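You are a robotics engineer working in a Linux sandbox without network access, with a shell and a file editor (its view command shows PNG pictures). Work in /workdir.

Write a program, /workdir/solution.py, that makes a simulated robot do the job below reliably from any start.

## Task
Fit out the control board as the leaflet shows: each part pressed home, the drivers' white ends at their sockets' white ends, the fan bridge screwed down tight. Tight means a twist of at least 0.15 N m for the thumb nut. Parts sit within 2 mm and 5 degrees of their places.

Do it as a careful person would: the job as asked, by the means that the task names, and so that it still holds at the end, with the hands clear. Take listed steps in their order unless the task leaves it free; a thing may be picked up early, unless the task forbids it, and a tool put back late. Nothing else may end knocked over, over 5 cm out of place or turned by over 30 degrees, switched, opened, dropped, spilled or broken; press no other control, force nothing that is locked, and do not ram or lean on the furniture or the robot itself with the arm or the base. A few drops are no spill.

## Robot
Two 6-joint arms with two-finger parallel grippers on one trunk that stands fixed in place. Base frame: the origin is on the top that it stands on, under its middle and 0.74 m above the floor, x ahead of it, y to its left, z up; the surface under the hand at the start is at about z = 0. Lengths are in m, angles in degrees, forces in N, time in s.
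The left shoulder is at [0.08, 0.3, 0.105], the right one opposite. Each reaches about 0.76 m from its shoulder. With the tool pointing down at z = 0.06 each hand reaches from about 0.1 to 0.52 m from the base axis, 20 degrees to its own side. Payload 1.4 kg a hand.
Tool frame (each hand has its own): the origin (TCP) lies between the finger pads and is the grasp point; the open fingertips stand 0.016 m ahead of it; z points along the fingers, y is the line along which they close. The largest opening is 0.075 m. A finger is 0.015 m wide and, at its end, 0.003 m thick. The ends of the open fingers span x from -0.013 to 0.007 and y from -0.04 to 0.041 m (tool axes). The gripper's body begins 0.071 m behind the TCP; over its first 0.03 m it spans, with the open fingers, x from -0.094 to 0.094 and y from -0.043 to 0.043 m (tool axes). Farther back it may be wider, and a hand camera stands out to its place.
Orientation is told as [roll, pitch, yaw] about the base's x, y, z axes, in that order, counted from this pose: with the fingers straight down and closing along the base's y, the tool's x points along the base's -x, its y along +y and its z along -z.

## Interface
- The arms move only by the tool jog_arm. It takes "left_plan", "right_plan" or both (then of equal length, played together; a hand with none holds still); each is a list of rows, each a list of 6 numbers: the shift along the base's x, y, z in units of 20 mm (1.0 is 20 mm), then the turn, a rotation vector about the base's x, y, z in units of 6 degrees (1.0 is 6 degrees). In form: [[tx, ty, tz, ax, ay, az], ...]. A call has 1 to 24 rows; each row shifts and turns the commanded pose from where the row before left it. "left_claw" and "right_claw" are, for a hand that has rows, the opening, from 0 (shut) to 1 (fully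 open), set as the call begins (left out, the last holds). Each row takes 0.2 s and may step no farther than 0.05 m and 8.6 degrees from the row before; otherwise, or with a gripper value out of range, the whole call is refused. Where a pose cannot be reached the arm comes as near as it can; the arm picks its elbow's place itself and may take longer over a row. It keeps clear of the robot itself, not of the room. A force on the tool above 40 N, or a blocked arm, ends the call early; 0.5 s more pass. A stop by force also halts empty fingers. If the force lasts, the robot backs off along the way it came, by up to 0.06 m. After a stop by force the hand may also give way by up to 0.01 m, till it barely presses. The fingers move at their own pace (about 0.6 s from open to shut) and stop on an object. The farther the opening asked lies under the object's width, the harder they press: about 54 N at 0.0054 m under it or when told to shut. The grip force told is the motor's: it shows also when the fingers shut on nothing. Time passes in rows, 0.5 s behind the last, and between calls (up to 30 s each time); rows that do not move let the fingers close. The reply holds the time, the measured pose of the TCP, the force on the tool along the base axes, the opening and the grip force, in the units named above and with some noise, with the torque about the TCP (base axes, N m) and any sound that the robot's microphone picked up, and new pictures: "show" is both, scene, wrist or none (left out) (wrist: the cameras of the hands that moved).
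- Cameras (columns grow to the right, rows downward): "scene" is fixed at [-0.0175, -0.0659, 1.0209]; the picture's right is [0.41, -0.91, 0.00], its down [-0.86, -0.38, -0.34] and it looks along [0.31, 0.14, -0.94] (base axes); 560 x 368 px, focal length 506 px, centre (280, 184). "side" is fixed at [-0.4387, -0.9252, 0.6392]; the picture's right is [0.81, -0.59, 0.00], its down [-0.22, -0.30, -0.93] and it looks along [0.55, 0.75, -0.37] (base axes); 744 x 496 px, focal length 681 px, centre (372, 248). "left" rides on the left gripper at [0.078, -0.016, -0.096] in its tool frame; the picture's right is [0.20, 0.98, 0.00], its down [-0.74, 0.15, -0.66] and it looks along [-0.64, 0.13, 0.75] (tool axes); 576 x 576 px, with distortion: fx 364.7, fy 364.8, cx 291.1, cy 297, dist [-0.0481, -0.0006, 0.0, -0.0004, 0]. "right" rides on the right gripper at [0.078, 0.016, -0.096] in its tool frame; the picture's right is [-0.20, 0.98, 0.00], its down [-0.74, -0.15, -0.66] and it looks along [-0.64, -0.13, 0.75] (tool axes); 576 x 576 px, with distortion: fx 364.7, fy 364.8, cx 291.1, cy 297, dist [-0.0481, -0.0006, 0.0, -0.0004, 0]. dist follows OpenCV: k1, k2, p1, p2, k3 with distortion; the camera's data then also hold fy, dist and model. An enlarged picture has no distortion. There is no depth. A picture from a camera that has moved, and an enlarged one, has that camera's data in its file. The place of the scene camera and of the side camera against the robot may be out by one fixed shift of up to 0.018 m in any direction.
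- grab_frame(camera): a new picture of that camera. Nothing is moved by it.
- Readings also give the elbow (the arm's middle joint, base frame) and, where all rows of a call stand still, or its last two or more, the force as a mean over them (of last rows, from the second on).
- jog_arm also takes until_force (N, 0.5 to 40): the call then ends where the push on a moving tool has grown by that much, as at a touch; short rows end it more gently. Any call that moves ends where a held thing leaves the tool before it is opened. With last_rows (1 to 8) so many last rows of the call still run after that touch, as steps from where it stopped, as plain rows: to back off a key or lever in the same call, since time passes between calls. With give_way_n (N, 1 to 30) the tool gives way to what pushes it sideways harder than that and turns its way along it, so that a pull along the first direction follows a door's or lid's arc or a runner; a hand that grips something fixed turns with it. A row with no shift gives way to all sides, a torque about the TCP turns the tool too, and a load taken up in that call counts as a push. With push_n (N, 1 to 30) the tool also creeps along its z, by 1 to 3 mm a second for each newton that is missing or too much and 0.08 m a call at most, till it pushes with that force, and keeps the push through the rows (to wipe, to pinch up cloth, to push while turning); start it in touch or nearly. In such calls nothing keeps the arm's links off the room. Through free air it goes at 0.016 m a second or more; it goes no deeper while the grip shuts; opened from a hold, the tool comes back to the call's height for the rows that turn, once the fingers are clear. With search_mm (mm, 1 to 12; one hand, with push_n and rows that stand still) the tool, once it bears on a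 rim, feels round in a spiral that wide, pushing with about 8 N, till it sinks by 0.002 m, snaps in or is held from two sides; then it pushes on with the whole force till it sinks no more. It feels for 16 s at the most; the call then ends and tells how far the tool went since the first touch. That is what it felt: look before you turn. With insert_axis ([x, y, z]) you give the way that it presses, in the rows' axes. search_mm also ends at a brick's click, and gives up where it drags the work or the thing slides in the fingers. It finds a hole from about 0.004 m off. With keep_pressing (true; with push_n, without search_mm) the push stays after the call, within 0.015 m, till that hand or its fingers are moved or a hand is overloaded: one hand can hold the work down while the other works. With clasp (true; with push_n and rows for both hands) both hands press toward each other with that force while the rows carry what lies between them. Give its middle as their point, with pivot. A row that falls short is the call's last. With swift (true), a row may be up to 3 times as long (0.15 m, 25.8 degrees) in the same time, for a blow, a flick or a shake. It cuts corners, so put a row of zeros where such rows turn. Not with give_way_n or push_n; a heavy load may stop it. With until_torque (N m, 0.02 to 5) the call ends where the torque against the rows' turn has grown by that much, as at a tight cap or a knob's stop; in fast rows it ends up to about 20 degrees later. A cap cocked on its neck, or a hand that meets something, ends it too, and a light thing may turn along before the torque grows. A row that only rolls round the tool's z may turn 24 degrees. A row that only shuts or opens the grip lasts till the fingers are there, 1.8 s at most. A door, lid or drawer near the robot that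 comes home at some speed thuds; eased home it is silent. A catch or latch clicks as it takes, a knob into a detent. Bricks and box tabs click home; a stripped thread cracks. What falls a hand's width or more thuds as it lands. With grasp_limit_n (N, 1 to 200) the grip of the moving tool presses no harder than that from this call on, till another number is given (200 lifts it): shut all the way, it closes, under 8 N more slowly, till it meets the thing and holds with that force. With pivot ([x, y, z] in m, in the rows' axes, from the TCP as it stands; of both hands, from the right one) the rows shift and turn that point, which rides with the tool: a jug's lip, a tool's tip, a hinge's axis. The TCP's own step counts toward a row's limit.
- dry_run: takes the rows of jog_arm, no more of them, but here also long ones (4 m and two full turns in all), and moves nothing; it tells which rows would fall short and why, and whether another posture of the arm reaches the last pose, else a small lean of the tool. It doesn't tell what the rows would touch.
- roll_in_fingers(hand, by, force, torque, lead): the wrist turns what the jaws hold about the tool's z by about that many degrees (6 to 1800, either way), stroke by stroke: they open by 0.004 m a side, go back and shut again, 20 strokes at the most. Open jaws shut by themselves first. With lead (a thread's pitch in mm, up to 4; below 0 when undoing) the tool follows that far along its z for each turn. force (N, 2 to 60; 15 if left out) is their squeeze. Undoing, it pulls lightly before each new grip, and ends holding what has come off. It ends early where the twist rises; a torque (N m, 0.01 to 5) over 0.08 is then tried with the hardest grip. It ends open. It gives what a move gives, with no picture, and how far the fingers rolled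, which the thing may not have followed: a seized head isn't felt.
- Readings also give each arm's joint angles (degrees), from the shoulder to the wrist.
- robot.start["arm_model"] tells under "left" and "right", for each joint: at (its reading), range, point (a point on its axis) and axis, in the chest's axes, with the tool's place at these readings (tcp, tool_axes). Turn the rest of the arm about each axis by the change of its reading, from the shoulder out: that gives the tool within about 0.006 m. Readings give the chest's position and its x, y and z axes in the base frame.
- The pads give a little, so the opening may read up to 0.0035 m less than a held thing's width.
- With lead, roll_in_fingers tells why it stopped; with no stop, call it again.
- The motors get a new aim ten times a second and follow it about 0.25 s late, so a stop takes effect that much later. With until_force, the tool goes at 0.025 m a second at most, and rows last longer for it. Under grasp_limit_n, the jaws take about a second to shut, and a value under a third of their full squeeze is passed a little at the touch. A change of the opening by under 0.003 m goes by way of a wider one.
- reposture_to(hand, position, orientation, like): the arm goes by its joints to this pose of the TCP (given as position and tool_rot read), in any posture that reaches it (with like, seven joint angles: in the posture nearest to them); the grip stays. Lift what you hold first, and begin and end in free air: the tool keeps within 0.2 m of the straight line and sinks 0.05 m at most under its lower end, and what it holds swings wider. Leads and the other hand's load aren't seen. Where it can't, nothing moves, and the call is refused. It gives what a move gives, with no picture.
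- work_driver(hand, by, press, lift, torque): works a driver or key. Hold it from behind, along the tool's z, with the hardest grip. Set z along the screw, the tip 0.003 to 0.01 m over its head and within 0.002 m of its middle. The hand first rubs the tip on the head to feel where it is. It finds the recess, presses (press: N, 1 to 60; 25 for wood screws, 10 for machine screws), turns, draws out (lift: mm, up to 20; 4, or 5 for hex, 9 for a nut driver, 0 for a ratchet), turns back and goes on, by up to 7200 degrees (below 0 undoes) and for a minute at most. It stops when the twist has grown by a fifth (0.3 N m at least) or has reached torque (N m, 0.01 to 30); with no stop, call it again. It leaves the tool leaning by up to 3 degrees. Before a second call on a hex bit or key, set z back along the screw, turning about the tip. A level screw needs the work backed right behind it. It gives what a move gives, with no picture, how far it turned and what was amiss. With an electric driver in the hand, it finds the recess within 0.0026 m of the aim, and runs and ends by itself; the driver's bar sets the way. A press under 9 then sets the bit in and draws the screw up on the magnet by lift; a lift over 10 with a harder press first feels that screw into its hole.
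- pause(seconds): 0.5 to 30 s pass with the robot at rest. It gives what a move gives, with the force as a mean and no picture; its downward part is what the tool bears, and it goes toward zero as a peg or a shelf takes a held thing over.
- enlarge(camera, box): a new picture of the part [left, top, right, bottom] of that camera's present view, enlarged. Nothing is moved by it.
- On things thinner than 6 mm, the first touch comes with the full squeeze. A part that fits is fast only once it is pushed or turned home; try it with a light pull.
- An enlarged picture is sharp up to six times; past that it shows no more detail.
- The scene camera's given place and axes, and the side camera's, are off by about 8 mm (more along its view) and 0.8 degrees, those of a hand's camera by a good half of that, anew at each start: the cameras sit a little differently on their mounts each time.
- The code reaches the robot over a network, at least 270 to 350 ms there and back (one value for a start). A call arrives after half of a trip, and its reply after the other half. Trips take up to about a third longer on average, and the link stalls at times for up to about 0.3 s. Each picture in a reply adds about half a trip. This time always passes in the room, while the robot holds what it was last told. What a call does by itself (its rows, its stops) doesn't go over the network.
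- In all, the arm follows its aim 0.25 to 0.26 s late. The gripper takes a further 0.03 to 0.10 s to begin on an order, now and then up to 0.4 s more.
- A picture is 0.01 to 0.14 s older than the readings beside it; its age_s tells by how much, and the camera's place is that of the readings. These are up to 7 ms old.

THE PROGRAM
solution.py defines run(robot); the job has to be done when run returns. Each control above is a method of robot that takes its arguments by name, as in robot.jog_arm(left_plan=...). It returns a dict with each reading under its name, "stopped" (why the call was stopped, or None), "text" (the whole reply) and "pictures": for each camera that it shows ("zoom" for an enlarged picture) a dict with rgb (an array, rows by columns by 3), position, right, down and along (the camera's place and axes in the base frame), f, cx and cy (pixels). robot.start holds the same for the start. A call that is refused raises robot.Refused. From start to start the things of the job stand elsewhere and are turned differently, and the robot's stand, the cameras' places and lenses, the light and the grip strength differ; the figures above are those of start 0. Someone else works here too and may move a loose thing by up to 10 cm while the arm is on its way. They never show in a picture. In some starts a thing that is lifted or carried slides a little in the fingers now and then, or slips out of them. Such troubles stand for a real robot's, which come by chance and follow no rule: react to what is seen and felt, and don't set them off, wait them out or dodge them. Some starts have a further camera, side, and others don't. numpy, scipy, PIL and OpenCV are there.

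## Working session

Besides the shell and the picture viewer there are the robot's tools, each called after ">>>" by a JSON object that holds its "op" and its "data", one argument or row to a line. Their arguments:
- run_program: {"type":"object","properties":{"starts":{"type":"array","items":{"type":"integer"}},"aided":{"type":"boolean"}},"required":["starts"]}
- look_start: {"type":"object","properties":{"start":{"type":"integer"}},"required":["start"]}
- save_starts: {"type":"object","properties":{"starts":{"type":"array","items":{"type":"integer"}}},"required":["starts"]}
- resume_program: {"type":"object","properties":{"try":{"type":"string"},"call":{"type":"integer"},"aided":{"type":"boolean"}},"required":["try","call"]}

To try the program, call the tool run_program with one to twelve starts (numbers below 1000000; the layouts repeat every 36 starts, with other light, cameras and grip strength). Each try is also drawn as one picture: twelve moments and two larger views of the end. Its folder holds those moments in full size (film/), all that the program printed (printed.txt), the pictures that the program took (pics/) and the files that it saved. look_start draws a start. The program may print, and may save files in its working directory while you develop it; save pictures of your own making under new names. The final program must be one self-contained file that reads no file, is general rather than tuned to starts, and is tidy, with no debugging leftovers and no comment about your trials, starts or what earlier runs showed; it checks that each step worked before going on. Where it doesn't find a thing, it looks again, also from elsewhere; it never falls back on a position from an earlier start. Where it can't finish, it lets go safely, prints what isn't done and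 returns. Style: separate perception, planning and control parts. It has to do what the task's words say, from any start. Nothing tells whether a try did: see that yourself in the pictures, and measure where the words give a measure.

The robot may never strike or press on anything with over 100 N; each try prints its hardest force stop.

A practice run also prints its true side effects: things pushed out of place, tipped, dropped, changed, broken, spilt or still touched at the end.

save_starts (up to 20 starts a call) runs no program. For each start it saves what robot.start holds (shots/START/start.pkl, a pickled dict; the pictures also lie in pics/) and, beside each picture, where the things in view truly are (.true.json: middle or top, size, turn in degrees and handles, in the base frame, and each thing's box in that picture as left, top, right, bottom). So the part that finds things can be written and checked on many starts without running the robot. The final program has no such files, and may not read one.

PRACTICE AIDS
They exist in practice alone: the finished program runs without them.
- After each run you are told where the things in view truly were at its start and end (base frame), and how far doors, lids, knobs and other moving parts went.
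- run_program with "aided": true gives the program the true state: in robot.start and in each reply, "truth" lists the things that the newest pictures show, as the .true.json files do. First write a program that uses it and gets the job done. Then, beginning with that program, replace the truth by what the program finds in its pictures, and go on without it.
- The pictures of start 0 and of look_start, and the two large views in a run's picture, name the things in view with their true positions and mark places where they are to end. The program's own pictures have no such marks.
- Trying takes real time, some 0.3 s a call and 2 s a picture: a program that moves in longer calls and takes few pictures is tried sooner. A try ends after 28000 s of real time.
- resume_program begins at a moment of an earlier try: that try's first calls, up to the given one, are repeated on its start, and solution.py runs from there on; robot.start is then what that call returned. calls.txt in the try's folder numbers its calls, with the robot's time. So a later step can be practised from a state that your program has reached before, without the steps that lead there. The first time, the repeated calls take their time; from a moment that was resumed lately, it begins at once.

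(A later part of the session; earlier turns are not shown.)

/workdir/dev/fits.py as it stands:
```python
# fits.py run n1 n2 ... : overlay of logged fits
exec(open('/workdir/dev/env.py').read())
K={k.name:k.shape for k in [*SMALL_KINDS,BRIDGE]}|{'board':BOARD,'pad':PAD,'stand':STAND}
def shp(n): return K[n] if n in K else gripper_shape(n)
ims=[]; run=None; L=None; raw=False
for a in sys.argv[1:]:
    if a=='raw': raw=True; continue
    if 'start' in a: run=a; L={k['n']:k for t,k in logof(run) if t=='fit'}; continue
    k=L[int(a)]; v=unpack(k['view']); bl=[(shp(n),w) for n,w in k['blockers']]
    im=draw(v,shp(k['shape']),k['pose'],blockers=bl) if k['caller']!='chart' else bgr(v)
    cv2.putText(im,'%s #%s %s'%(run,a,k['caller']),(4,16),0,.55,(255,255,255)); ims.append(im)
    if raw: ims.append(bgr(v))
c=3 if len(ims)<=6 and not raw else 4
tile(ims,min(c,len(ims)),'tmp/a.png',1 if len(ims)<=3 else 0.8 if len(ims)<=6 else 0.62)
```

```bash
cd /workdir && for r in runs/005_* runs/018_* runs/015_*; do echo $r $(stat -c %y $r/solution.py | cut -c12-19) $(ls -t --time-style=full-iso -l $r | sed -n 2,3p | awk '{print $7,$9}' | cut -c1-40) $(tail -1 $r/debug.txt 2>/dev/null| cut -c1-60); done; free -m; nproc; df -h /workdir | tail -1; cat /sys/fs/cgroup/memory.max /sys/fs/cgroup/memory.peak 2>/dev/null
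```

```text
runs/005_start0 12:42:18 12:45:20.635618835 film 12:45:11.807619232 log.pkl
runs/005_start10 12:42:18 12:43:36.575623509 film 12:43:28.919623852 log.pkl
runs/005_start3 12:42:40 12:43:53.127622765 film 12:43:45.435623111 log.pkl
runs/005_start5 12:42:18 12:43:11.223624647 film 12:43:04.579624946 log.pkl
runs/005_start7 12:42:19 12:42:49.935625603 film 12:42:42.591625933 log.pkl
runs/018_start1 21:47:04 22:08:01.238307629 film 22:07:29.310309063 debug.txt 409 994 END wall 1222 cpu 80
runs/018_start18 21:47:02 22:03:14.078320525 film 22:02:37.290322178 debug.txt 354 744 END wall 932 cpu 118
runs/018_start2 21:47:04 22:16:47.326284003 film 22:16:17.186851391 debug.txt 529 1283 END wall 1750 cpu 111
runs/018_start24 21:47:03 22:15:11.598288302 film 22:14:22.431170550 debug.txt 575 1239 END wall 1637 cpu 197
runs/015_start1 17:19:44 19:49:27.230681002 film 19:45:43.679299889 debug.txt 3032 7351 END wall 8757 cpu 231
runs/015_start2 17:19:43 21:26:40.062419056 film 21:20:13.326817709 debug.txt 4478 10675 END wall 14428 cpu 315
runs/015_start21 17:19:46 17:31:41.959052186 film 17:31:15.751053363 debug.txt 228 561 END wall 687 cpu 174
runs/015_start3 17:19:45 17:28:40.175060350 film 17:28:13.107061566 debug.txt 212 440 END wall 507 cpu 69
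               total        used        free      shared  buff/cache   available
Mem:            3984         327        3536          13         356        3657
Swap:              0           0           0
2
/dev/vda        252G  5.0G   77G   7% /
```

```bash
cd /workdir && grep -h "^ *[0-9]* *[0-9]* *\[" runs/01*/debug.txt | sed -E 's/^ *[0-9]+ +[0-9]+ +//; s/[-0-9.]+/N/g' | cut -c1-170 | sort | uniq -c | sort -rn | head -30; grep -l "no longer\|not where it was" runs/01*/debug.txt; grep -h "track\|refit\|measure_load" runs/019_start39/debug.txt | grep measure_load | awk '{$1="";$2="";print}' | head -70 | cut -c1-80 | column -c 200
```

```text
     68    [N jog_arm] stops so far: N, the hardest at N N
     38 [jog_arm] heard: snap
     26 [jog_arm] stopped in row N (right hand): the force on the tool passed its limit at N N (the readings are from after the stop); the commanded pose is now the measured one
     17 [roll_in_fingers] fingers rolled: N | strokes: N | stopped: the arm has no room for the strokes
     12    [N jog_arm] heard: snap
     11 [roll_in_fingers] fingers rolled: N | strokes: N | stopped: the jaws are shut, and hold nothing
     11 [jog_arm] stopped in row N (left hand): the held thing left the tool; the commanded pose is now the measured one
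      9 [jog_arm] stopped in row N (left hand): the force on the tool passed its limit at N N (the readings are from after the stop); the commanded pose is now the measured one
      4 [jog_arm] stopped in row N (right hand): the held thing left the tool; the commanded pose is now the measured one
      3 [roll_in_fingers] fingers rolled: N | strokes: N | stopped: the grip shut on nothing
      3    [N reposture_to] stops so far: N, the hardest at N N
      2    [N jog_arm] heard: snap | stops so far: N, the hardest at N N
      1 [roll_in_fingers] fingers rolled: N | strokes: N
      1 [reposture_to] stopped (right hand): the held thing left the tool; the commanded pose is now the measured one
      1 [jog_arm] right hand out of reach, approached as far as the arm can: row N (row N: the arm would meet the robot's body; short by N m and N degrees)
      1 [jog_arm] left hand out of reach, approached as far as the arm can: row N (row N: the arm would meet the robot's body; short by N m and N degrees)
      1 [jog_arm] left hand out of reach, approached as far as the arm can: row N (row N: joint N at its end (N is at the shoulder); short by N m and N degrees)
      1    [N jog_arm] stops so far: N, the hardest at N N | stopped in row N (left hand): the force on the tool passed its limit at N N (the readings are from after the stop); t
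      1    [N jog_arm] left hand out of reach, approached as far as the arm can: row N (row N: the arm would meet the robot's body; short by N m and N degrees) | stops so far: N,
      1    [N jog_arm] left hand out of reach, approached as far as the arm can: row N (row N: the arm would meet the other arm; short by N m and N degrees) | stops so far: N, th
runs/012_start0/debug.txt
runs/012_start2/debug.txt
runs/014_start0/debug.txt
runs/014_start1/debug.txt
runs/014_start2/debug.txt
runs/018_start18/debug.txt
runs/018_start2/debug.txt
runs/019_start54/debug.txtbash: column: command not found
```

```bash
cd /workdir && cat runs/019_start4/debug.txt | cut -c1-220 | tail -42
```

```text
 114  317  identify #33 thumb nut@[ 170. -178.   11.] up[0. 0. 1.] ev 82 lead 55 sup 0.79 low -0.2
 114  317  plan thumb nut@[ 170. -178.   11.] up[0. 0. 1.]  -> Move(10.7 R w23+11 lean 40>-50 [ 173. -169.] up[1. 0. 0.] org[-12.3   0.   24.3])  (cpu 5)
 114  317  > pick thumb nut@[ 170. -178.   11.] up[0. 0. 1.] Move(10.7 R w23+11 lean 40>-50 [ 173. -169.] up[1. 0. 0.] org[-12.3   0.   24.3])
 116  330    refit #34 [ 0.8  0.   0.3 -0.1  0.  -0.2] sup 0.91
 121  339    lower 26.57 -> None z 25.8 F[ 0.8  0.9 -0.1] gap 33.8 
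 121  339   reach_round thumb nut@[ 170. -178.   11.] up[0. 0. 1.] Move(10.7 R w23+11 lean 40>-50 [ 173. -169.] up[1. 0. 0.] org[-12.3   0.   24.3]) -> right err [ 0.2 -0.2 -0.8 -0.  -0.2  0.4] 
 124  342   measure_load #35 [-1.4 -0.5 -0.6  0.7  0.5  1. ] sup 0.92
 124  342  pick -> right F[-0.1  0.2 -0.1] gap 21.6 
 124  342  > set_down right [ 173.1 -169.1   11.4]
 126  349   measure_load #36 [-0.2 -0.3 -0.1  0.8 -0.6  0.2] sup 0.91
 131  358   lower 14.19 -> None z 15.7 F[-0.7 -1.1  6. ] gap 21.6 
 135  365  identify #37 thumb nut@[ 176. -179.   12.] up[ 1.  -0.3 -0. ] ev 65 lead 59 sup 0.82 low 0.6
 135  365  plan thumb nut@[ 176. -179.   11.] up[ 1.  -0.3 -0. ]  -> None  
 135  365  > pick thumb nut@[ 176. -179.   11.] up[ 1.  -0.3 -0. ] None
 135  365    > recover 
 138  376    PRINT Not done: driver X, driver Y, driver Z, driver FEED, 15 A fuse, 10 A fuse, relay, BED plug, HEAD plug, fan bridge, left nut, right nut
 138  376    Traceback (most recent call last):
  File "solution.py", line 2693, in run
    try: _run(Spy(robot))
         ~~~~^^^^^^^^^^^^
  File "solution.py", line 2550, in run
    job.carry_out()
    ~~~~~~~~~~~~~^^
  File "solution.py", line 2714, in carry_out
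    try: tip(self, nut, ups)
         ~~~^^^^^^^^^^^^^^^^
  File "solution.py", line 2705, in tip
    arm = job.hands.pick(nut, move)
  File "solution.py", line 2616, in g
    try: r = f(self, *a, **k)
             ~^^^^^^^^^^^^^^^
  File "solution.py", line 2196, in pick
    arm = self.reach_round(part, move)
  File "solution.py", line 2616, in g
    try: r = f(self, *a, **k)
             ~^^^^^^^^^^^^^^^
  File "solution.py", line 2171, in reach_round
    arm, opening, part.pose = self.trunk.arms[move.arm], move.width + move.spare, move.source
                                              ^^^^^^^^
AttributeError: 'NoneType' object has no attribute 'arm'

 138  376    END wall 505 cpu 113
```

```bash
cd /workdir && grep -n "held thing left" runs/01*/debug.txt | cut -c1-110; grep -n "SETBACK.*\(no longer\|not where\)" runs/01[4-9]*/debug.txt | cut -c1-70,150-260 | head -20; grep -h measure_load runs/019_start39/debug.txt | sed -E 's/.*measure_load #[0-9]+ //' | paste - - - | head -30
```

```text
runs/014_start4/debug.txt:613: 864 1953    [reposture_to] stopped (right hand): the held thing left the tool; 
runs/015_start1/debug.txt:405: 697 1692       [jog_arm] stopped in row 23 (left hand): the held thing left the
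runs/015_start1/debug.txt:406: 697 1692      SETBACK in jog ([32.42 29.07 83.49 68.3  92.84 85.75] [32.98 29.9
runs/015_start1/debug.txt:407: 698 1694   PRINT left nut: the left arm stopped early: stopped in row 23 (left 
runs/015_start1/debug.txt:630: 956 2347       [jog_arm] stopped in row 23 (left hand): the held thing left the
runs/015_start1/debug.txt:631: 956 2347      SETBACK in jog ([32.35 29.84 82.4  69.75 93.29 87.67] [32.37 30.5
runs/015_start1/debug.txt:632: 957 2349   PRINT left nut: the left arm stopped early: stopped in row 23 (left 
runs/015_start1/debug.txt:985:1411 3446       [jog_arm] stopped in row 1 (left hand): the held thing left the 
runs/015_start1/debug.txt:986:1411 3446      SETBACK in jog ([ 40.09  25.01  87.05  61.78 109.19  68.63] [ 40.
runs/015_start1/debug.txt:987:1412 3447   PRINT left nut: the left arm stopped early: stopped in row 1 (left h
runs/015_start1/debug.txt:1374:1896 4591       [jog_arm] stopped in row 17 (left hand): the held thing left th
runs/015_start1/debug.txt:1375:1896 4591      SETBACK in jog ([ 39.12  29.95  79.12  70.32 107.45  72.87] [ 38
runs/015_start1/debug.txt:1376:1897 4593   PRINT left nut: the left arm stopped early: stopped in row 17 (left
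runs/015_start1/debug.txt:1957:2664 6408       [jog_arm] stopped in row 23 (right hand): the held thing left t
runs/015_start1/debug.txt:1958:2664 6408      SETBACK in jog ([ 38.37  32.76  77.23  77.11  88.39 -82.82] [ 38
runs/015_start1/debug.txt:1959:2665 6409   PRINT right nut: the right arm stopped early: stopped in row 23 (ri
runs/015_start1/debug.txt:2016:2752 6640       [jog_arm] stopped in row 10 (right hand): the held thing left t
runs/015_start1/debug.txt:2017:2752 6640      SETBACK in jog ([  30.53   29.79   81.04   79.25   72.01 -108.01
runs/015_start1/debug.txt:2018:2753 6642   PRINT right nut: the right arm stopped early: stopped in row 10 (ri
runs/015_start2/debug.txt:241: 397 1023       [jog_arm] stopped in row 17 (left hand): the held thing left the
runs/015_start2/debug.txt:242: 397 1023      SETBACK in jog ([29.78 31.64 77.06 76.13 89.4  92.03] [29.79 32.6
runs/015_start2/debug.txt:243: 398 1025   PRINT left nut: the left arm stopped early: stopped in row 17 (left 
runs/015_start2/debug.txt:602:1004 2535       [jog_arm] stopped in row 17 (left hand): the held thing left the
runs/015_start2/debug.txt:603:1004 2535      SETBACK in jog ([34.13 35.16 71.31 74.33 93.25 56.12] [34.32 35.4
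runs/015_start2/debug.txt:604:1005 2536   PRINT left nut: the left arm stopped early: stopped in row 17 (left 
runs/015_start2/debug.txt:985:1619 4032       [jog_arm] stopped in row 2 (left hand): the held thing left the 
runs/015_start2/debug.txt:986:1619 4032      SETBACK in jog ([36.34 24.71 90.31 56.5  94.23 39.31] [36.42 24.6
runs/015_start2/debug.txt:987:1620 4033   PRINT left nut: the left arm stopped early: stopped in row 2 (left h
runs/015_start2/debug.txt:1194:1942 4786       [jog_arm] stopped in row 24 (left hand): the held thing left th
runs/015_start2/debug.txt:1195:1942 4786      SETBACK in jog ([36.38 24.8  89.53 56.86 95.15 40.63] [36.45 24.
runs/015_start2/debug.txt:1196:1943 4787   PRINT left nut: the left arm stopped early: stopped in row 24 (left
runs/015_start2/debug.txt:2896:4258 10149       [jog_arm] stopped in row 19 (right hand): the held thing left 
runs/015_start2/debug.txt:2897:4258 10149      SETBACK in jog ([  34.8    32.87   78.91   79.43   82.9  -108.2
runs/015_start2/debug.txt:2898:4259 10151   PRINT right nut: the right arm stopped early: stopped in row 19 (r
runs/015_start2/debug.txt:2920:4285 10202       [jog_arm] stopped in row 7 (right hand): the held thing left t
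runs/015_start2/debug.txt:2921:4285 10202      SETBACK in jog ([28.23 41.61 60.01 87.35 97.89 66.13] [28.23 41
runs/015_start2/debug.txt:2960:4363 10393       [jog_arm] stopped in row 11 (left hand): the held thing left t
runs/015_start2/debug.txt:2961:4363 10393      SETBACK in jog ([ 35.65  23.99  84.27  65.61  75.72 -55.34] [ 3
runs/015_start2/debug.txt:2962:4363 10393   PRINT right nut: the left arm stopped early: stopped in row 11 (le
runs/018_start2/debug.txt:168: 318  779      [jog_arm] stopped in row 5 (left hand): the held thing left the t
runs/018_start2/debug.txt:169: 318  779     SETBACK in jog ([33.34 40.6  62.69 79.25 87.1  24.82] [33.79 40.51
runs/018_start2/debug.txt:171: 319  781   PRINT left nut: the left arm stopped early: stopped in row 5 (left h
runs/018_start2/debug.txt:180: 334  813      [jog_arm] stopped in row 5 (left hand): the held thing left the t
runs/018_start2/debug.txt:181: 334  813     SETBACK in jog ([35.23 32.59 75.54 67.63 90.69 25.31] [35.52 32.44
runs/018_start2/debug.txt:183: 335  814   PRINT left nut: the left arm stopped early: stopped in row 5 (left h
runs/014_start0/debug.txt:370: 484 1013   SETBACK in advance red fuse@e it was
runs/014_start1/debug.txt:29:  77  184     SETBACK in reach_round fan 0. 1.] org[ 0.  0. 17.]) : the fan bridge is no longer where it was
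runs/014_start1/debug.txt:34:  81  191   SETBACK in advance fan bridgehere it was
runs/014_start2/debug.txt:220: 373  696   SETBACK in advance thumb nut where it was
runs/014_start2/debug.txt:232: 382  711     SETBACK in reach_round thu] up[ 0. -0.  1.] org[ 0.  0. 25.]) : the thumb nut is no longer where it was
runs/014_start2/debug.txt:322: 475 1007     SETBACK in reach_round thu0. 0. 1.] org[ 0.  0. 25.]) : the thumb nut is no longer where it was
runs/014_start2/debug.txt:330: 481 1018     SETBACK in reach_round thu0. 0. 1.] org[ 0.  0. 25.]) : the thumb nut is no longer where it was
runs/014_start2/debug.txt:338: 487 1028     SETBACK in reach_round thu0. 0. 1.] org[ 0.  0. 25.]) : the thumb nut is no longer where it was
runs/014_start2/debug.txt:346: 493 1039     SETBACK in reach_round thu0. 0. 1.] org[ 0.  0. 25.]) : the thumb nut is no longer where it was
runs/014_start2/debug.txt:354: 499 1050     SETBACK in reach_round thu0. 0. 1.] org[ 0.  0. 25.]) : the thumb nut is no longer where it was
runs/014_start2/debug.txt:362: 505 1061     SETBACK in reach_round thu0. 0. 1.] org[ 0.  0. 25.]) : the thumb nut is no longer where it was
runs/014_start2/debug.txt:370: 511 1072     SETBACK in reach_round thu0. 0. 1.] org[ 0.  0. 25.]) : the thumb nut is no longer where it was
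runs/014_start2/debug.txt:378: 517 1083     SETBACK in reach_round thu0. 0. 1.] org[ 0.  0. 25.]) : the thumb nut is no longer where it was
runs/014_start2/debug.txt:386: 523 1094     SETBACK in reach_round thu0. 0. 1.] org[ 0.  0. 25.]) : the thumb nut is no longer where it was
runs/014_start2/debug.txt:394: 529 1105     SETBACK in reach_round thu0. 0. 1.] org[ 0.  0. 25.]) : the thumb nut is no longer where it was
runs/014_start2/debug.txt:402: 535 1116     SETBACK in reach_round thu0. 0. 1.] org[ 0.  0. 25.]) : the thumb nut is no longer where it was
runs/014_start2/debug.txt:410: 541 1127     SETBACK in reach_round thu0. 0. 1.] org[ 0.  0. 25.]) : the thumb nut is no longer where it was
runs/018_start18/debug.txt:223: 354  744   SETBACK in advance gold driwhere it was
runs/018_start2/debug.txt:73: 145  355   SETBACK in advance thumb nut@where it was
runs/018_start2/debug.txt:83: 154  371   SETBACK in advance thumb nut@where it was
[ 0.7  1.8 -0.4 -0.1  1.2 -0.1] sup 0.81	[-0.1 -0.   0.   0.4 -1.4 -0.1] sup 0.87	[-0.1 -0.   0.   0.1 -0.2 -0.1] sup 0.85
[-0.3  0.4 -0.   0.2 -0.7  0.8] sup 0.78	[ 0.1 -0.  -0.  -0.  -0.3 -0. ] sup 0.77	[-0.5  0.7 -0.1 -0.4 -1.   0.5] sup 0.85
[ 0.   0.  -0.1  0.1  0.1  0.4] sup 0.83	[ 0.1  0.  -0.1 -0.   0.2 -0.1] sup 0.87	[ 0.1  0.  -0.1 -0.   0.1  0. ] sup 0.87
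[ 0.1  0.  -0.1  0.  -0.   0.1] sup 0.88	[ 0.1  0.  -0.1  0.  -0.1  0. ] sup 0.87	[-0.  -0.   0.  -0.   0.1 -0.1] sup 0.88
[ 0.   0.  -0.  -0.   0.1  0. ] sup 0.87	[-0.4 -0.7  0.1 -0.6  0.5  1. ] sup 0.79	[ 0.1  0.  -0.1 -0.  -0.4 -0.1] sup 0.83
[ 0.  -0.  -0.1  0.  -0.3 -0.1] sup 0.83	[-0.   0.   0.  -0.   0.1 -0.1] sup 0.81	[ 0.1 -0.  -0.   0.   0.  -0. ] sup 0.84
[-0.7 -0.  -0.7 -0.6  0.7  1.3] sup 0.77	[ 0.   0.  -0.2 -0.2 -1.3 -0.2] sup 0.82	[ 0.1 -0.  -0.1  0.1 -0.1 -0.1] sup 0.82
[ 0.  -0.  -0.1  0.  -0.1 -0. ] sup 0.82	[-0.4 -0.5  0.7  0.6 -0.4  0.1] sup 0.73	[ 0.2 -0.1 -0.4  0.5  0.2  0.3] sup 0.69
[ 0.9  0.2 -1.2 -0.2  0.5  0.2] sup 0.91	[ 0.   0.   0.   0.1 -2.3 -0. ] sup 0.87	[ 0.  -0.  -0.   0.1 -2.5  0.1] sup 0.86
[-0.9 -0.  -1.  -0.6  1.  -0.2] sup 0.68	[-0.1 -0.   0.1 -0.2 -0.6 -0.1] sup 0.70	[ 0.8  0.4  0.2  0.4  0.4 -0.2] sup 0.81
[-0.   0.   0.   0.1 -0.1  0.1] sup 0.79	[ 1.5 -1.   1.2 -0.4  0.1 -0.9] sup 0.76	[-0.8 -0.2  1.3 -0.   2.9 -0.1] sup 0.86
[ 0.   0.   0.  -0.1 -0.5 -0.2] sup 0.85	[-0. -0.  0.  0.  1.  0.] sup 0.85	[0.1 0.9 0.2 0.4 1.1 0.1] sup 0.74
[ 0.1 -0.   0.   0.1  0.3 -0. ] sup 0.75	[-0.5  0.8 -0.1  0.2  0.5  0.1] sup 0.85	[-0.1 -0.  -0.  -0.2 -0.5  0. ] sup 0.81
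[ 0.  -0.  -0.1 -0.1 -0.4 -0.2] sup 0.73	[ 0.3  0.9  0.2 -0.  -0.7 -0.5] sup 0.67	[-0.1 -0.  -0.2  0.1 -1.   0.1] sup 0.69
[ 0.  -0.   0.2 -0.1  0.7 -0. ] sup 0.64	[-0.   0.   0.1 -0.1  0.  -0. ] sup 0.65	[-0.8  0.5  0.1 -0.  -0.6  0.2] sup 0.66
[ 0.2  0.1  0.2  0.3  1.2 -0.4] sup 0.65	[ 0.1  0.1  0.2  0.1  0.6 -0.4] sup 0.63	[-0.4 -0.   0.7  0.6  0.6 -0.2] sup 0.65
[-0.9  0.6 -0.1 -0.2  0.1 -0. ] sup 0.78	[ 0.1  0.  -0.   0.2  0.1 -0.1] sup 0.80	[ 0.1 -0.  -0.1  0.2  0.  -0. ] sup 0.82
[-0.1  0.   0.  -0.   0.  -0. ] sup 0.81	[ 0.7  2.1 -0.2 -0.3 -0.2 -0.7] sup 0.71	[-0.   0.   0.1  0.1  0.1 -0.5] sup 0.77
[ 0.1 -0.  -0.   0.1  0.1 -0.2] sup 0.79	[ 0.1 -0.1 -0.1  0.2  0.1 -0.2] sup 0.77	[-0.3 -0.1  0.   0.3 -0.7 -0.1] sup 0.75
[ 0.4  0.3 -0.9  0.2  0.5  0.1] sup 0.85	[ 0.   0.  -0.1  0.   0.   0. ] sup 0.92	[ 0.1  0.  -0.1 -0.   0.   0.2] sup 0.90
[ 0.   0.  -0.  -0.1  0.   0.3] sup 0.89	[-0.2  0.2  0.  -0.9 -0.5  0. ] sup 0.90	
```

```bash
cd /workdir && grep -n "#" runs/019_start4/debug.txt | cut -c1-150 | sed -n 20,40p; python3 dev/fits.py raw 019_start4 36 37 32 33
```

```text
22:  72  198   identify #20 gold driver@[289. 137.  11.] up[ 0. -0.  1.] ev 338 lead 100 sup 0.75 low -0.1
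23:  74  217   chart #21 [ 82. 152. 218.]
24:  75  217   identify #22 blue driver@[ 86. 119.  12.] up[-0.  0.  1.] ev 309 lead 29 sup 0.76 low 0.6
25:  76  217   identify #23 blue driver@[111. 161.  12.] up[-0. -0.  1.] ev 271 lead 37 sup 0.82 low 0.6
26:  78  231   chart #24 [138. 311. 215.]
27:  82  244   chart #25 [205. -48. 306.]
28:  84  250   chart #26 [ 355. -321.  291.]
29:  86  255   chart #27 [ 111. -262.  213.]
30:  89  263   chart #28 [411. -32. 269.]
32:  92  271  identify #29 thumb nut@[ 455. -329.   12.] up[-0.  0.  1.] ev 70 lead 43 sup 0.72 low 1.0
35:  94  280    refit #30 [ 1.2 -0.1  1.2 -0.2 -0.7 -0.3] sup 0.92
38: 101  291   measure_load #31 [ 0.  -1.4  0.2  0.7  0.6  1.8] sup 0.92
41: 104  299   measure_load #32 [-0.1  0.  -0.2 -0.4 -0.6  0.4] sup 0.86
43: 114  317  identify #33 thumb nut@[ 170. -178.   11.] up[0. 0. 1.] ev 82 lead 55 sup 0.79 low -0.2
46: 116  330    refit #34 [ 0.8  0.   0.3 -0.1  0.  -0.2] sup 0.91
49: 124  342   measure_load #35 [-1.4 -0.5 -0.6  0.7  0.5  1. ] sup 0.92
52: 126  349   measure_load #36 [-0.2 -0.3 -0.1  0.8 -0.6  0.2] sup 0.91
54: 135  365  identify #37 thumb nut@[ 176. -179.   12.] up[ 1.  -0.3 -0. ] ev 65 lead 59 sup 0.82 low 0.6
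```

View /workdir/tmp/a.png

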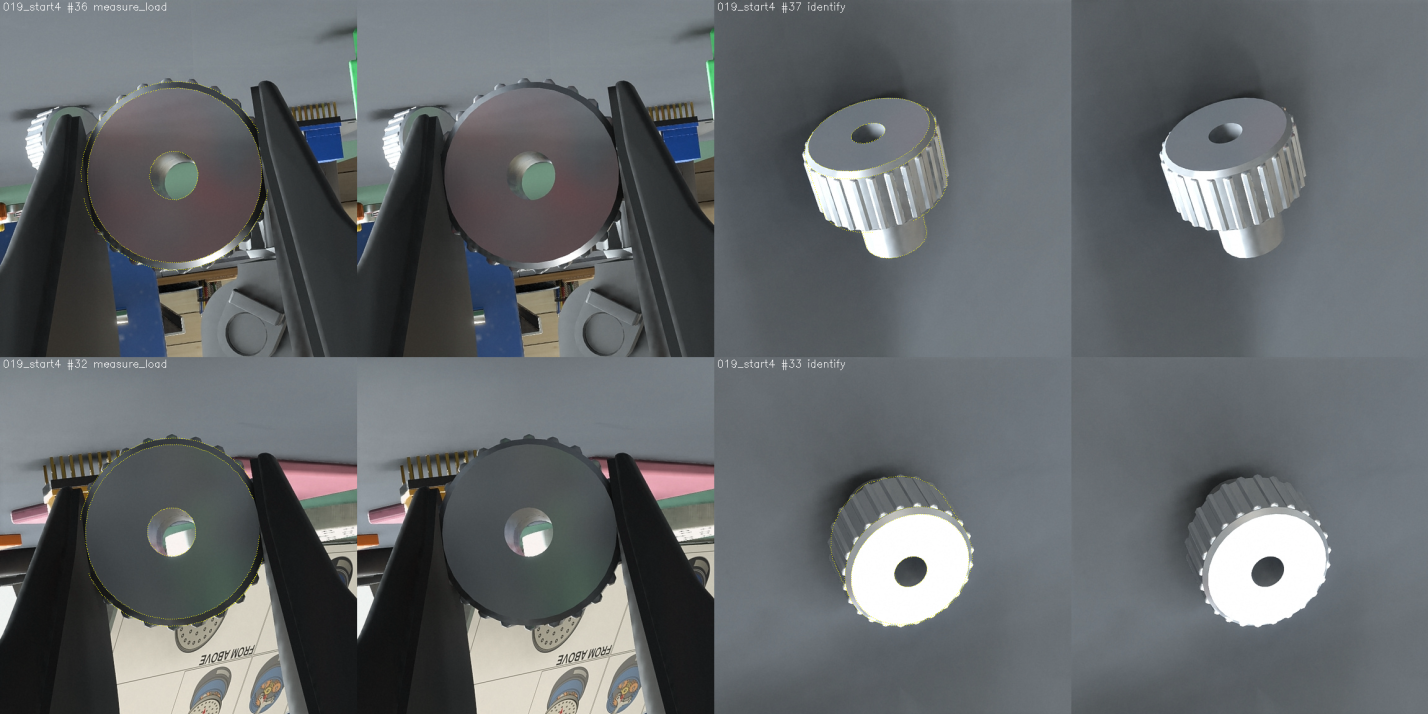

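```bash
cd /workdir && cat src/30_fit.py; cat src/00_head.py; cat dev/sub.py dev/env.py
```

```text
# ======================================================================================
# Perception: pictures and fitting shapes to them
# ======================================================================================

COLOUR_WEIGHT = 0.3


class View:
    """An undistorted picture and the pose of the camera that took it."""

    def __init__(self, picture, camera):
        self.rgb = picture["rgb"].astype(np.float32)
        self.f, self.centre = float(picture["f"]), np.array([picture["cx"], picture["cy"]], float) - 0.5
        self.camera = camera
        self.size = np.array(self.rgb.shape[1::-1])
        self._blurred = {}

    def blurred(self, sigma):
        if sigma not in self._blurred:
            self._blurred[sigma] = cv2.GaussianBlur(self.rgb, (0, 0), sigma)
        return self._blurred[sigma]

    def pixels(self, points):
        local = apply(inv(self.camera), points)
        return self.centre + self.f * local[..., :2] / np.maximum(local[..., 2:], 1.0)

    def depth(self, point):
        return float(apply(inv(self.camera), point)[2])

    def slopes(self, pixels):
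        return (pixels - self.centre) / self.f

    def rays(self, pixels):
        slopes = self.slopes(np.asarray(pixels, float))
        return np.concatenate([slopes, np.ones_like(slopes[..., :1])], -1) @ self.camera[:3, :3].T

    def on_level(self, pixels, height):
        rays = self.rays(pixels)
        return self.camera[:3, 3] + rays * (height - self.camera[2, 3]) / np.minimum(rays[..., 2:], -1e-3)

    def contains(self, pixels, margin=0.0):
        return np.all((pixels >= margin) & (pixels <= self.size - 1 - margin), axis=-1)

    def hidden(self, pixels, depths, blockers):
        """Which pixels show one of the blockers (shape, pose) in front of these depths."""
        out = np.zeros(len(pixels), bool)
        for shape, where in blockers:
            out |= shape.cast(inv(self.camera) @ where, self.slopes(pixels))[1] < depths
        return out


def camera_pose(picture):
    axes = np.column_stack([picture[k] for k in ("right", "down", "along")])
    return pose(np.array(picture["position"]) * 1000, Rotation.from_matrix(axes).as_matrix())


def sample(image, pixels):
    pixels = pixels.astype(np.float32)
    return cv2.remap(image, pixels[..., 0], pixels[..., 1], cv2.INTER_LINEAR, borderMode=cv2.BORDER_REPLICATE)


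class Outline:
    """Points on the edges of a shape that a view shows, and the materials on either side."""

    def __init__(self, view, shape, where, spacing, blockers=(), coarse=False):
        in_camera = inv(view.camera) @ where
        eye = inv(in_camera)[:3, 3]
        facing = (shape.face_normals @ eye > shape.face_offsets)[shape.edge_faces]
        shown = np.where(shape.smooth, facing[:, 0] != facing[:, 1], facing.any(1))
        shown = np.where(shape.decal, facing[:, 1], shown) & ~(shape.fine & coarse)
        ends = view.pixels(apply(where, shape.ends))
        shown &= (ends.max(1) > 0).all(1) & (ends.min(1) < view.size).all(1)
        along = ends[:, 1] - ends[:, 0]
        wanted = np.minimum(np.linalg.norm(along, axis=1), 2000) * shown / spacing
        counts = np.diff(np.floor(np.r_[0, np.cumsum(wanted)] + 0.5)).astype(int)
        edge = np.repeat(np.arange(len(counts)), counts)
        share = (np.arange(len(edge)) - np.repeat(np.cumsum(counts) - counts, counts) + 0.5) / counts[edge]
        points = shape.edge_points(edge, share, eye)
        pixels = view.pixels(apply(where, points))
        inside = view.contains(pixels, 3)
        edge, share, points, pixels = edge[inside], share[inside], points[inside], pixels[inside]
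        depths = apply(in_camera, points)[:, 2]
        normals = unit(along[edge][:, ::-1] * [1, -1])
        aside = normals * (0.5 + 0.5 * shape.radius[edge] * view.f / depths)[:, None]
        face, depth = shape.cast(in_camera, view.slopes(np.concatenate([pixels - aside, pixels + aside])))
        face, depth = face.reshape(2, -1), depth.reshape(2, -1)
        own = (face // shape.faces_each == shape.edge_faces[edge, 0] // shape.faces_each) & (face >= 0)
        keep = own.any(0) & (own | (depth > depths - 0.6)).all(0)
        materials = np.where(face >= 0, shape.face_materials[face], 0)
        parallel = np.sum(shape.face_normals[face[0]] * shape.face_normals[face[1]], axis=1) > 0.9
        keep &= ~((materials[0] == materials[1]) & parallel)
        keep[keep] = ~view.hidden(pixels[keep], depths[keep] - 0.5, blockers)
        self.edge, self.share, self.points = edge[keep], share[keep], points[keep]
        self.pixels, self.normals, self.materials = pixels[keep], normals[keep], materials[:, keep]

    def __len__(self):
        return len(self.edge)

    def responses(self, view, span, step):
        """How much the picture looks like each edge at offsets across it, and its plain slope."""
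        offsets = np.arange(-span - 3, span + 4) * step
        spots = self.pixels[:, None] + self.normals[:, None] * offsets[:, None]
        along = (self.normals[:, ::-1] * [1, -1])[:, None] * 1.5 * step
        image = view.blurred(0.7 * step)
        colour = (sample(image, spots - along) + sample(image, spots) + sample(image, spots + along)) / 3
        slope = (colour[:, 4:-2] - colour[:, 2:-4])
        mean = (colour[:, :-6] + colour[:, 6:] + colour[:, 3:-3]) / 3
        level = np.linalg.norm(mean, axis=2) + 60
        hue = unit(mean + 4)
        shade = np.sum(slope * hue, axis=2)
        tint = slope - shade[..., None] * hue
        before, after = self.materials
        order = np.sign(SHADE_RANK[after] - SHADE_RANK[before]) * (np.abs(SHADE_RANK[after] - SHADE_RANK[before]) > 1)
        change = HUES[after] - HUES[before]
        change = unit(change) * (np.linalg.norm(change, axis=1, keepdims=True) > 0.12)
        shade = np.where(order[:, None] == 0, np.abs(shade), np.maximum(shade * order[:, None], -0.25 * shade * order[:, None]))
        tinted = np.einsum("pok,pk->po", tint, change)
        tinted = np.where(change.any(1)[:, None], tinted, 0.5 * np.linalg.norm(tint, axis=2))
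        return np.maximum(shade + 2.0 * tinted, 0) / level, np.linalg.norm(slope, axis=2)

    def candidates(self, view, span, step, count=3):
        """Offsets in pixels of the likeliest edges near each point, and their strengths (0 to 1)."""
        response, slope = self.responses(view, span + 1, step)
        peaks = (slope[:, 1:-1] >= slope[:, :-2]) & (slope[:, 1:-1] > slope[:, 2:])
        strength = response[:, 1:-1] * peaks
        best = np.argsort(-strength, axis=1)[:, :count]
        left, middle, right = (np.take_along_axis(slope, best + k, 1) for k in range(3))
        offsets = best - span + np.clip(0.5 * (right - left) / np.maximum(2 * middle - left - right, 1e-6), -0.5, 0.5)
        strength = np.take_along_axis(strength, best, 1) ** 2
        return offsets * step, strength / (strength + 0.07 ** 2)

    def jacobian(self, view, where):
        """Pixels across each edge per mm of shift and per degree of turn of the shape."""
        lever = self.points @ where[:3, :3].T
        local = apply(inv(view.camera), lever + where[:3, 3])
        sideways = np.sum(self.normals * local[:, :2], axis=1) / local[:, 2]
        gradient = (np.c_[self.normals, -sideways] * view.f / local[:, 2:]) @ view.camera[:3, :3].T
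        return np.c_[gradient, np.radians(np.cross(lever, gradient))]


@dataclass
class Fit:
    """A fitted pose, its information matrix, and how well the picture bears it out."""
    pose: np.ndarray
    information: np.ndarray
    support: float = 0.0
    evidence: float = 0.0
    points: int = 0

    def spread(self):
        return np.sqrt(np.diag(np.linalg.inv(self.information)))


def belief(shift, turn):
    """Information matrix of a pose that is known to within so many mm and degrees."""
    return np.diag(np.r_[np.broadcast_to(shift, 3), np.broadcast_to(turn, 3)] ** -2.0)


def fit_shape(view, shape, start, prior, reach=1.5, blockers=(), expected=None, quick=False):
    """Moves a shape from its start pose till its edges lie on the picture's, up to `reach` mm away."""
    expected = start if expected is None else expected
    scale = view.f / max(view.depth(apply(start, shape.centre)), 60.0)
    ranges = [max(reach * scale, 3.0)]
    while ranges[-1] > 4.0:
        ranges.append(ranges[-1] / (2.5 if quick else 2.0))
    where, information = start, prior
    for search in ranges + ([] if quick else [2.5]):
        step = max(1, int(round(search / 7)))
        outline = Outline(view, shape, where, 7.0 if quick or step > 1 else 4.0, blockers, coarse=search > 1.2 * scale)
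        if len(outline) < 12:
            return Fit(where, prior)
        offsets, strengths = outline.candidates(view, int(np.ceil(search / step)), step)
        J = outline.jacobian(view, where)
        bias, move = difference(expected, where), np.zeros(6)
        for width in np.maximum(search * np.array([0.6, 0.45, 0.35, 0.25, 0.2]), 0.6):
            misses = offsets - (J @ move)[:, None]
            weights = strengths * np.exp(-0.5 * (misses / width) ** 2)
            total = weights.sum(1)
            target = (weights * offsets).sum(1) / (total + 1e-9)
            weight = total / (total + 0.25) / (4 * width) ** 2
            information = J.T @ (J * weight[:, None]) + prior
            move = np.linalg.solve(information, J.T @ (weight * target) + prior @ bias)
        where = nudged(where, move)
    misses = offsets - (J @ move)[:, None]
    found = np.minimum((strengths * np.exp(-0.5 * (misses / 1.2) ** 2)).max(1) / shape.crispness, 1.1)
    contrast = outline.materials[0] != outline.materials[1]
    length = (7.0 if quick else 4.0) / scale
    evidence = length * np.sum(found - np.where(contrast, 0.45, 0.2))
    return Fit(where, information, float(found[contrast].mean()) if contrast.any() else 0.0, evidence, len(outline))


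def likeness(rgb, material):
    """How much each colour looks like the material, whatever its shading (0 to 1)."""
    colour = np.float32(MATERIALS[material][0])
    tint, wanted = rgb - rgb.mean(-1, keepdims=True), colour - colour.mean()
    strength = np.linalg.norm(tint, axis=-1)
    off_hue = np.degrees(np.arccos(np.clip(tint @ unit(wanted) / (strength + 1e-3), -1, 1)))
    saturation = strength / (np.linalg.norm(rgb, axis=-1) + 25) / (np.linalg.norm(wanted) / np.linalg.norm(colour))
    return np.clip((24 - off_hue) / 10, 0, 1) * np.clip((saturation - 0.35) / 0.2, 0, 1)


def covered(view, shape, where, spacing):
    """Pixels on a grid that the shape covers, their materials and their depths."""
    corners = view.pixels(apply(where, shape.corners))
    lo, hi = np.maximum(corners.min(0), 0), np.minimum(corners.max(0), view.size - 1)
    grid = np.stack(np.meshgrid(*(np.arange(np.ceil(a / spacing), b / spacing) for a, b in zip(lo, hi))), -1)
    grid = grid.reshape(-1, 2) * spacing
    face, depth = shape.cast(inv(view.camera) @ where, view.slopes(grid))
    return grid[face >= 0], shape.face_materials[face[face >= 0]], depth[face >= 0]


def colour_evidence(view, kind, where, blockers=()):
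    """Area in mm2 of the picture whose colour speaks for the part being there, less that against."""
    if kind.colour is None:
        return 0.0
    scale = view.f / view.depth(apply(where, kind.shape.centre))
    pixels, materials, depths = covered(view, kind.shape, where, 0.6 * scale)
    seen = ~view.hidden(pixels, depths, blockers)
    if not seen.any():
        return 0.0
    alike = likeness(sample(view.blurred(0.7), pixels[None, seen])[0], kind.colour)
    body = materials[seen] == MATERIAL_INDEX[kind.colour]
    return 0.36 * float(np.sum(np.where(body, 1.3 * alike - 0.3, 0.3 - 0.8 * alike)))


def search_shape(view, shape, colour, centre, rotations, radius, blockers=(), keep=8):
    """Slides a shape, in each rotation, over the picture round a point; the best poses first."""
    depth, grain = view.depth(centre), max(shape.reach / 45, 1.0)
    zoom = min(2.0 / grain * depth / view.f, 1.0)
    slide, half = int(radius * zoom * view.f / depth), int((radius + shape.reach * 1.2 + 3) * zoom * view.f / depth)
    corner = view.pixels(centre) - half / zoom
    grid = np.stack(np.meshgrid(*2 * [np.arange(2 * half + 1)]), -1) / zoom + corner
    image = sample(view.blurred(round(max(0.45 / zoom, 0.5), 1)), grid)
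    in_front = [blocker for blocker in blockers if blocker[0] not in (BOARD, STAND, PAD)]
    usable = view.contains(grid) & ~view.hidden(grid.reshape(-1, 2), depth + 10, in_front).reshape(grid.shape[:2])
    level = np.linalg.norm(cv2.blur(image, (5, 5)), axis=2) + 60
    dx, dy = (cv2.Sobel(image, cv2.CV_32F, a, 1 - a) / 4 for a in (1, 0))
    angles = np.radians(np.arange(8) * 22.5)
    slopes = np.array([np.linalg.norm(dx * np.cos(a) + dy * np.sin(a), axis=2) / level for a in angles], np.float32)
    slopes = np.maximum(slopes - 0.7 * np.roll(slopes, 4, axis=0), 0) ** 2
    maps = [cv2.GaussianBlur(cv2.dilate(s / (s + 0.1 ** 2), np.ones((2, 2))), (0, 0), 0.8) - 0.3 for s in slopes]
    alike = likeness(image, colour) if colour else np.full(usable.shape, 0.375)
    maps = np.array(maps + [1.3 * alike - 0.3, 0.3 - 0.8 * alike], np.float32) * usable
    windows = sliding_window_view(maps, (2 * slide + 1, 2 * slide + 1), axis=(1, 2))
    found, pitch = [], 1.5 * grain * view.f / depth
    for rotation in rotations:
        where = pose(centre - rotation @ shape.centre, rotation)
        outline = Outline(view, shape, where, pitch, coarse=True)
        inner, materials, _ = covered(view, shape, where, pitch if colour else 99)
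        direction = np.round(np.degrees(np.arctan2(outline.normals[:, 1], outline.normals[:, 0])) / 22.5).astype(int) % 8
        layer = np.r_[direction, np.where(materials == MATERIAL_INDEX.get(colour), 8, 9)]
        weights = np.r_[np.where(outline.materials[0] == outline.materials[1], 0.8, 1.5), np.full(len(inner), 2.25 * COLOUR_WEIGHT)]
        spots = np.round((np.concatenate([outline.pixels, inner]) - corner) * zoom).astype(int) - slide
        spots = np.clip(spots, 0, windows.shape[1] - 1)
        score = np.tensordot(np.float32(weights), windows[layer, spots[:, 1], spots[:, 0]], 1)
        row, column = np.unravel_index(score.argmax(), score.shape)
        shift = view.camera[:3, :2] @ (np.array([column, row]) - slide) / zoom * depth / view.f
        found.append((float(score.max()), shifted(where, shift)))
    found.sort(key=lambda item: -item[0])
    best = []
    for _, where in found:
        if len(best) < keep and all(pose_gap(where, other)[1] > 25 for other in best):
            best.append(where)
    return best
"""Fits out the control board: drivers, fuses, relay, plugs, fan bridge and thumb nuts.

Sections: geometry, models of the things, perception, planning, control, the job.
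Lengths are in mm and angles in degrees; a pose is a 4 x 4 matrix.
"""
import itertools
import os
from contextlib import suppress
from copy import copy
from dataclasses import dataclass, replace
from functools import lru_cache

os.environ.setdefault("OPENBLAS_NUM_THREADS", "1")

import cv2
import numpy as np
from numpy.lib.stride_tricks import sliding_window_view
from scipy.spatial.transform import Rotation

cv2.setNumThreads(1)
def sub(f,a,b,n=1):
    p='/workdir/src/'+f; s=open(p).read(); assert s.count(a)>=1,(f,a); assert n==0 or s.count(a)==n,(f,a,s.count(a)); open(p,'w').write(s.replace(a,b))
import sys,pickle,time,glob
sys.path.insert(0,'/workdir/dev')
for f in sorted(glob.glob('/workdir/src/*.py')): exec(compile(open(f).read(),f,'exec'))
from util import pics
from types import SimpleNamespace as NS
np.set_printoptions(precision=2,suppress=True,linewidth=170)
def unpack(p):
    return View(dict(rgb=cv2.imdecode(p['png'],1),f=p['f'],cx=p['cx'],cy=p['cy']),p['camera'])
def logof(run):
    f=open(f'/workdir/runs/{run}/log.pkl','rb'); out=[]
    try:
        while True: out.append(pickle.load(f))
    except (EOFError,pickle.UnpicklingError): pass
    return out[0] if len(out)==1 and isinstance(out[0],list) else out
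def bgr(view): return np.clip(view.rgb[...,::-1],0,255).astype(np.uint8).copy()
def draw(view,shape,T,im=None,col=(0,255,255),blockers=()):
    im=bgr(view) if im is None else im
    o=Outline(view,shape,T,3,blockers)
    for p in o.pixels: im[int(round(p[1])),int(round(p[0]))]=col
    return im
def tile(ims,c,out,sc=1):
    h=max(i.shape[0] for i in ims); w=max(i.shape[1] for i in ims); r=(len(ims)+c-1)//c
    m=np.zeros((r*h,c*w,3),np.uint8)
    for k,i in enumerate(ims): m[k//c*h:k//c*h+i.shape[0],k%c*w:k%c*w+i.shape[1]]=i
    cv2.imwrite(out,cv2.resize(m,None,fx=sc,fy=sc,interpolation=cv2.INTER_AREA))
import json
def picfile(f):
    p=json.load(open(f[:-4]+'.json')); p['rgb']=cv2.imread(f)[...,::-1].copy()
    for k in('position','right','down','along'): p[k]=np.array(p[k])
    return p
def scatter(series,xr,yr,size=(300,230),xstep=1,ystep=0.5,title=''):
    im=np.full((size[1],size[0],3),255,np.uint8)
    X=lambda x:int((x-xr[0])/(xr[1]-xr[0])*(size[0]-1)); Y=lambda y:int((yr[1]-y)/(yr[1]-yr[0])*(size[1]-1))
    for x in np.arange(np.ceil(xr[0]/xstep)*xstep,xr[1],xstep): cv2.line(im,(X(x),0),(X(x),size[1]),(210,210,210) if abs(x)>1e-9 else (90,90,90))
    for y in np.arange(np.ceil(yr[0]/ystep)*ystep,yr[1],ystep): cv2.line(im,(0,Y(y)),(size[0],Y(y)),(210,210,210) if abs(y)>1e-9 else (90,90,90))
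    for pts,col in series:
        for x,y in pts:
            if np.isfinite(x+y): cv2.circle(im,(X(x),Y(y)),2,col,-1)
    cv2.putText(im,title,(3,12),0,0.45,(0,0,0)); cv2.rectangle(im,(0,0),(size[0]-1,size[1]-1),(0,0,0))
    return im
```

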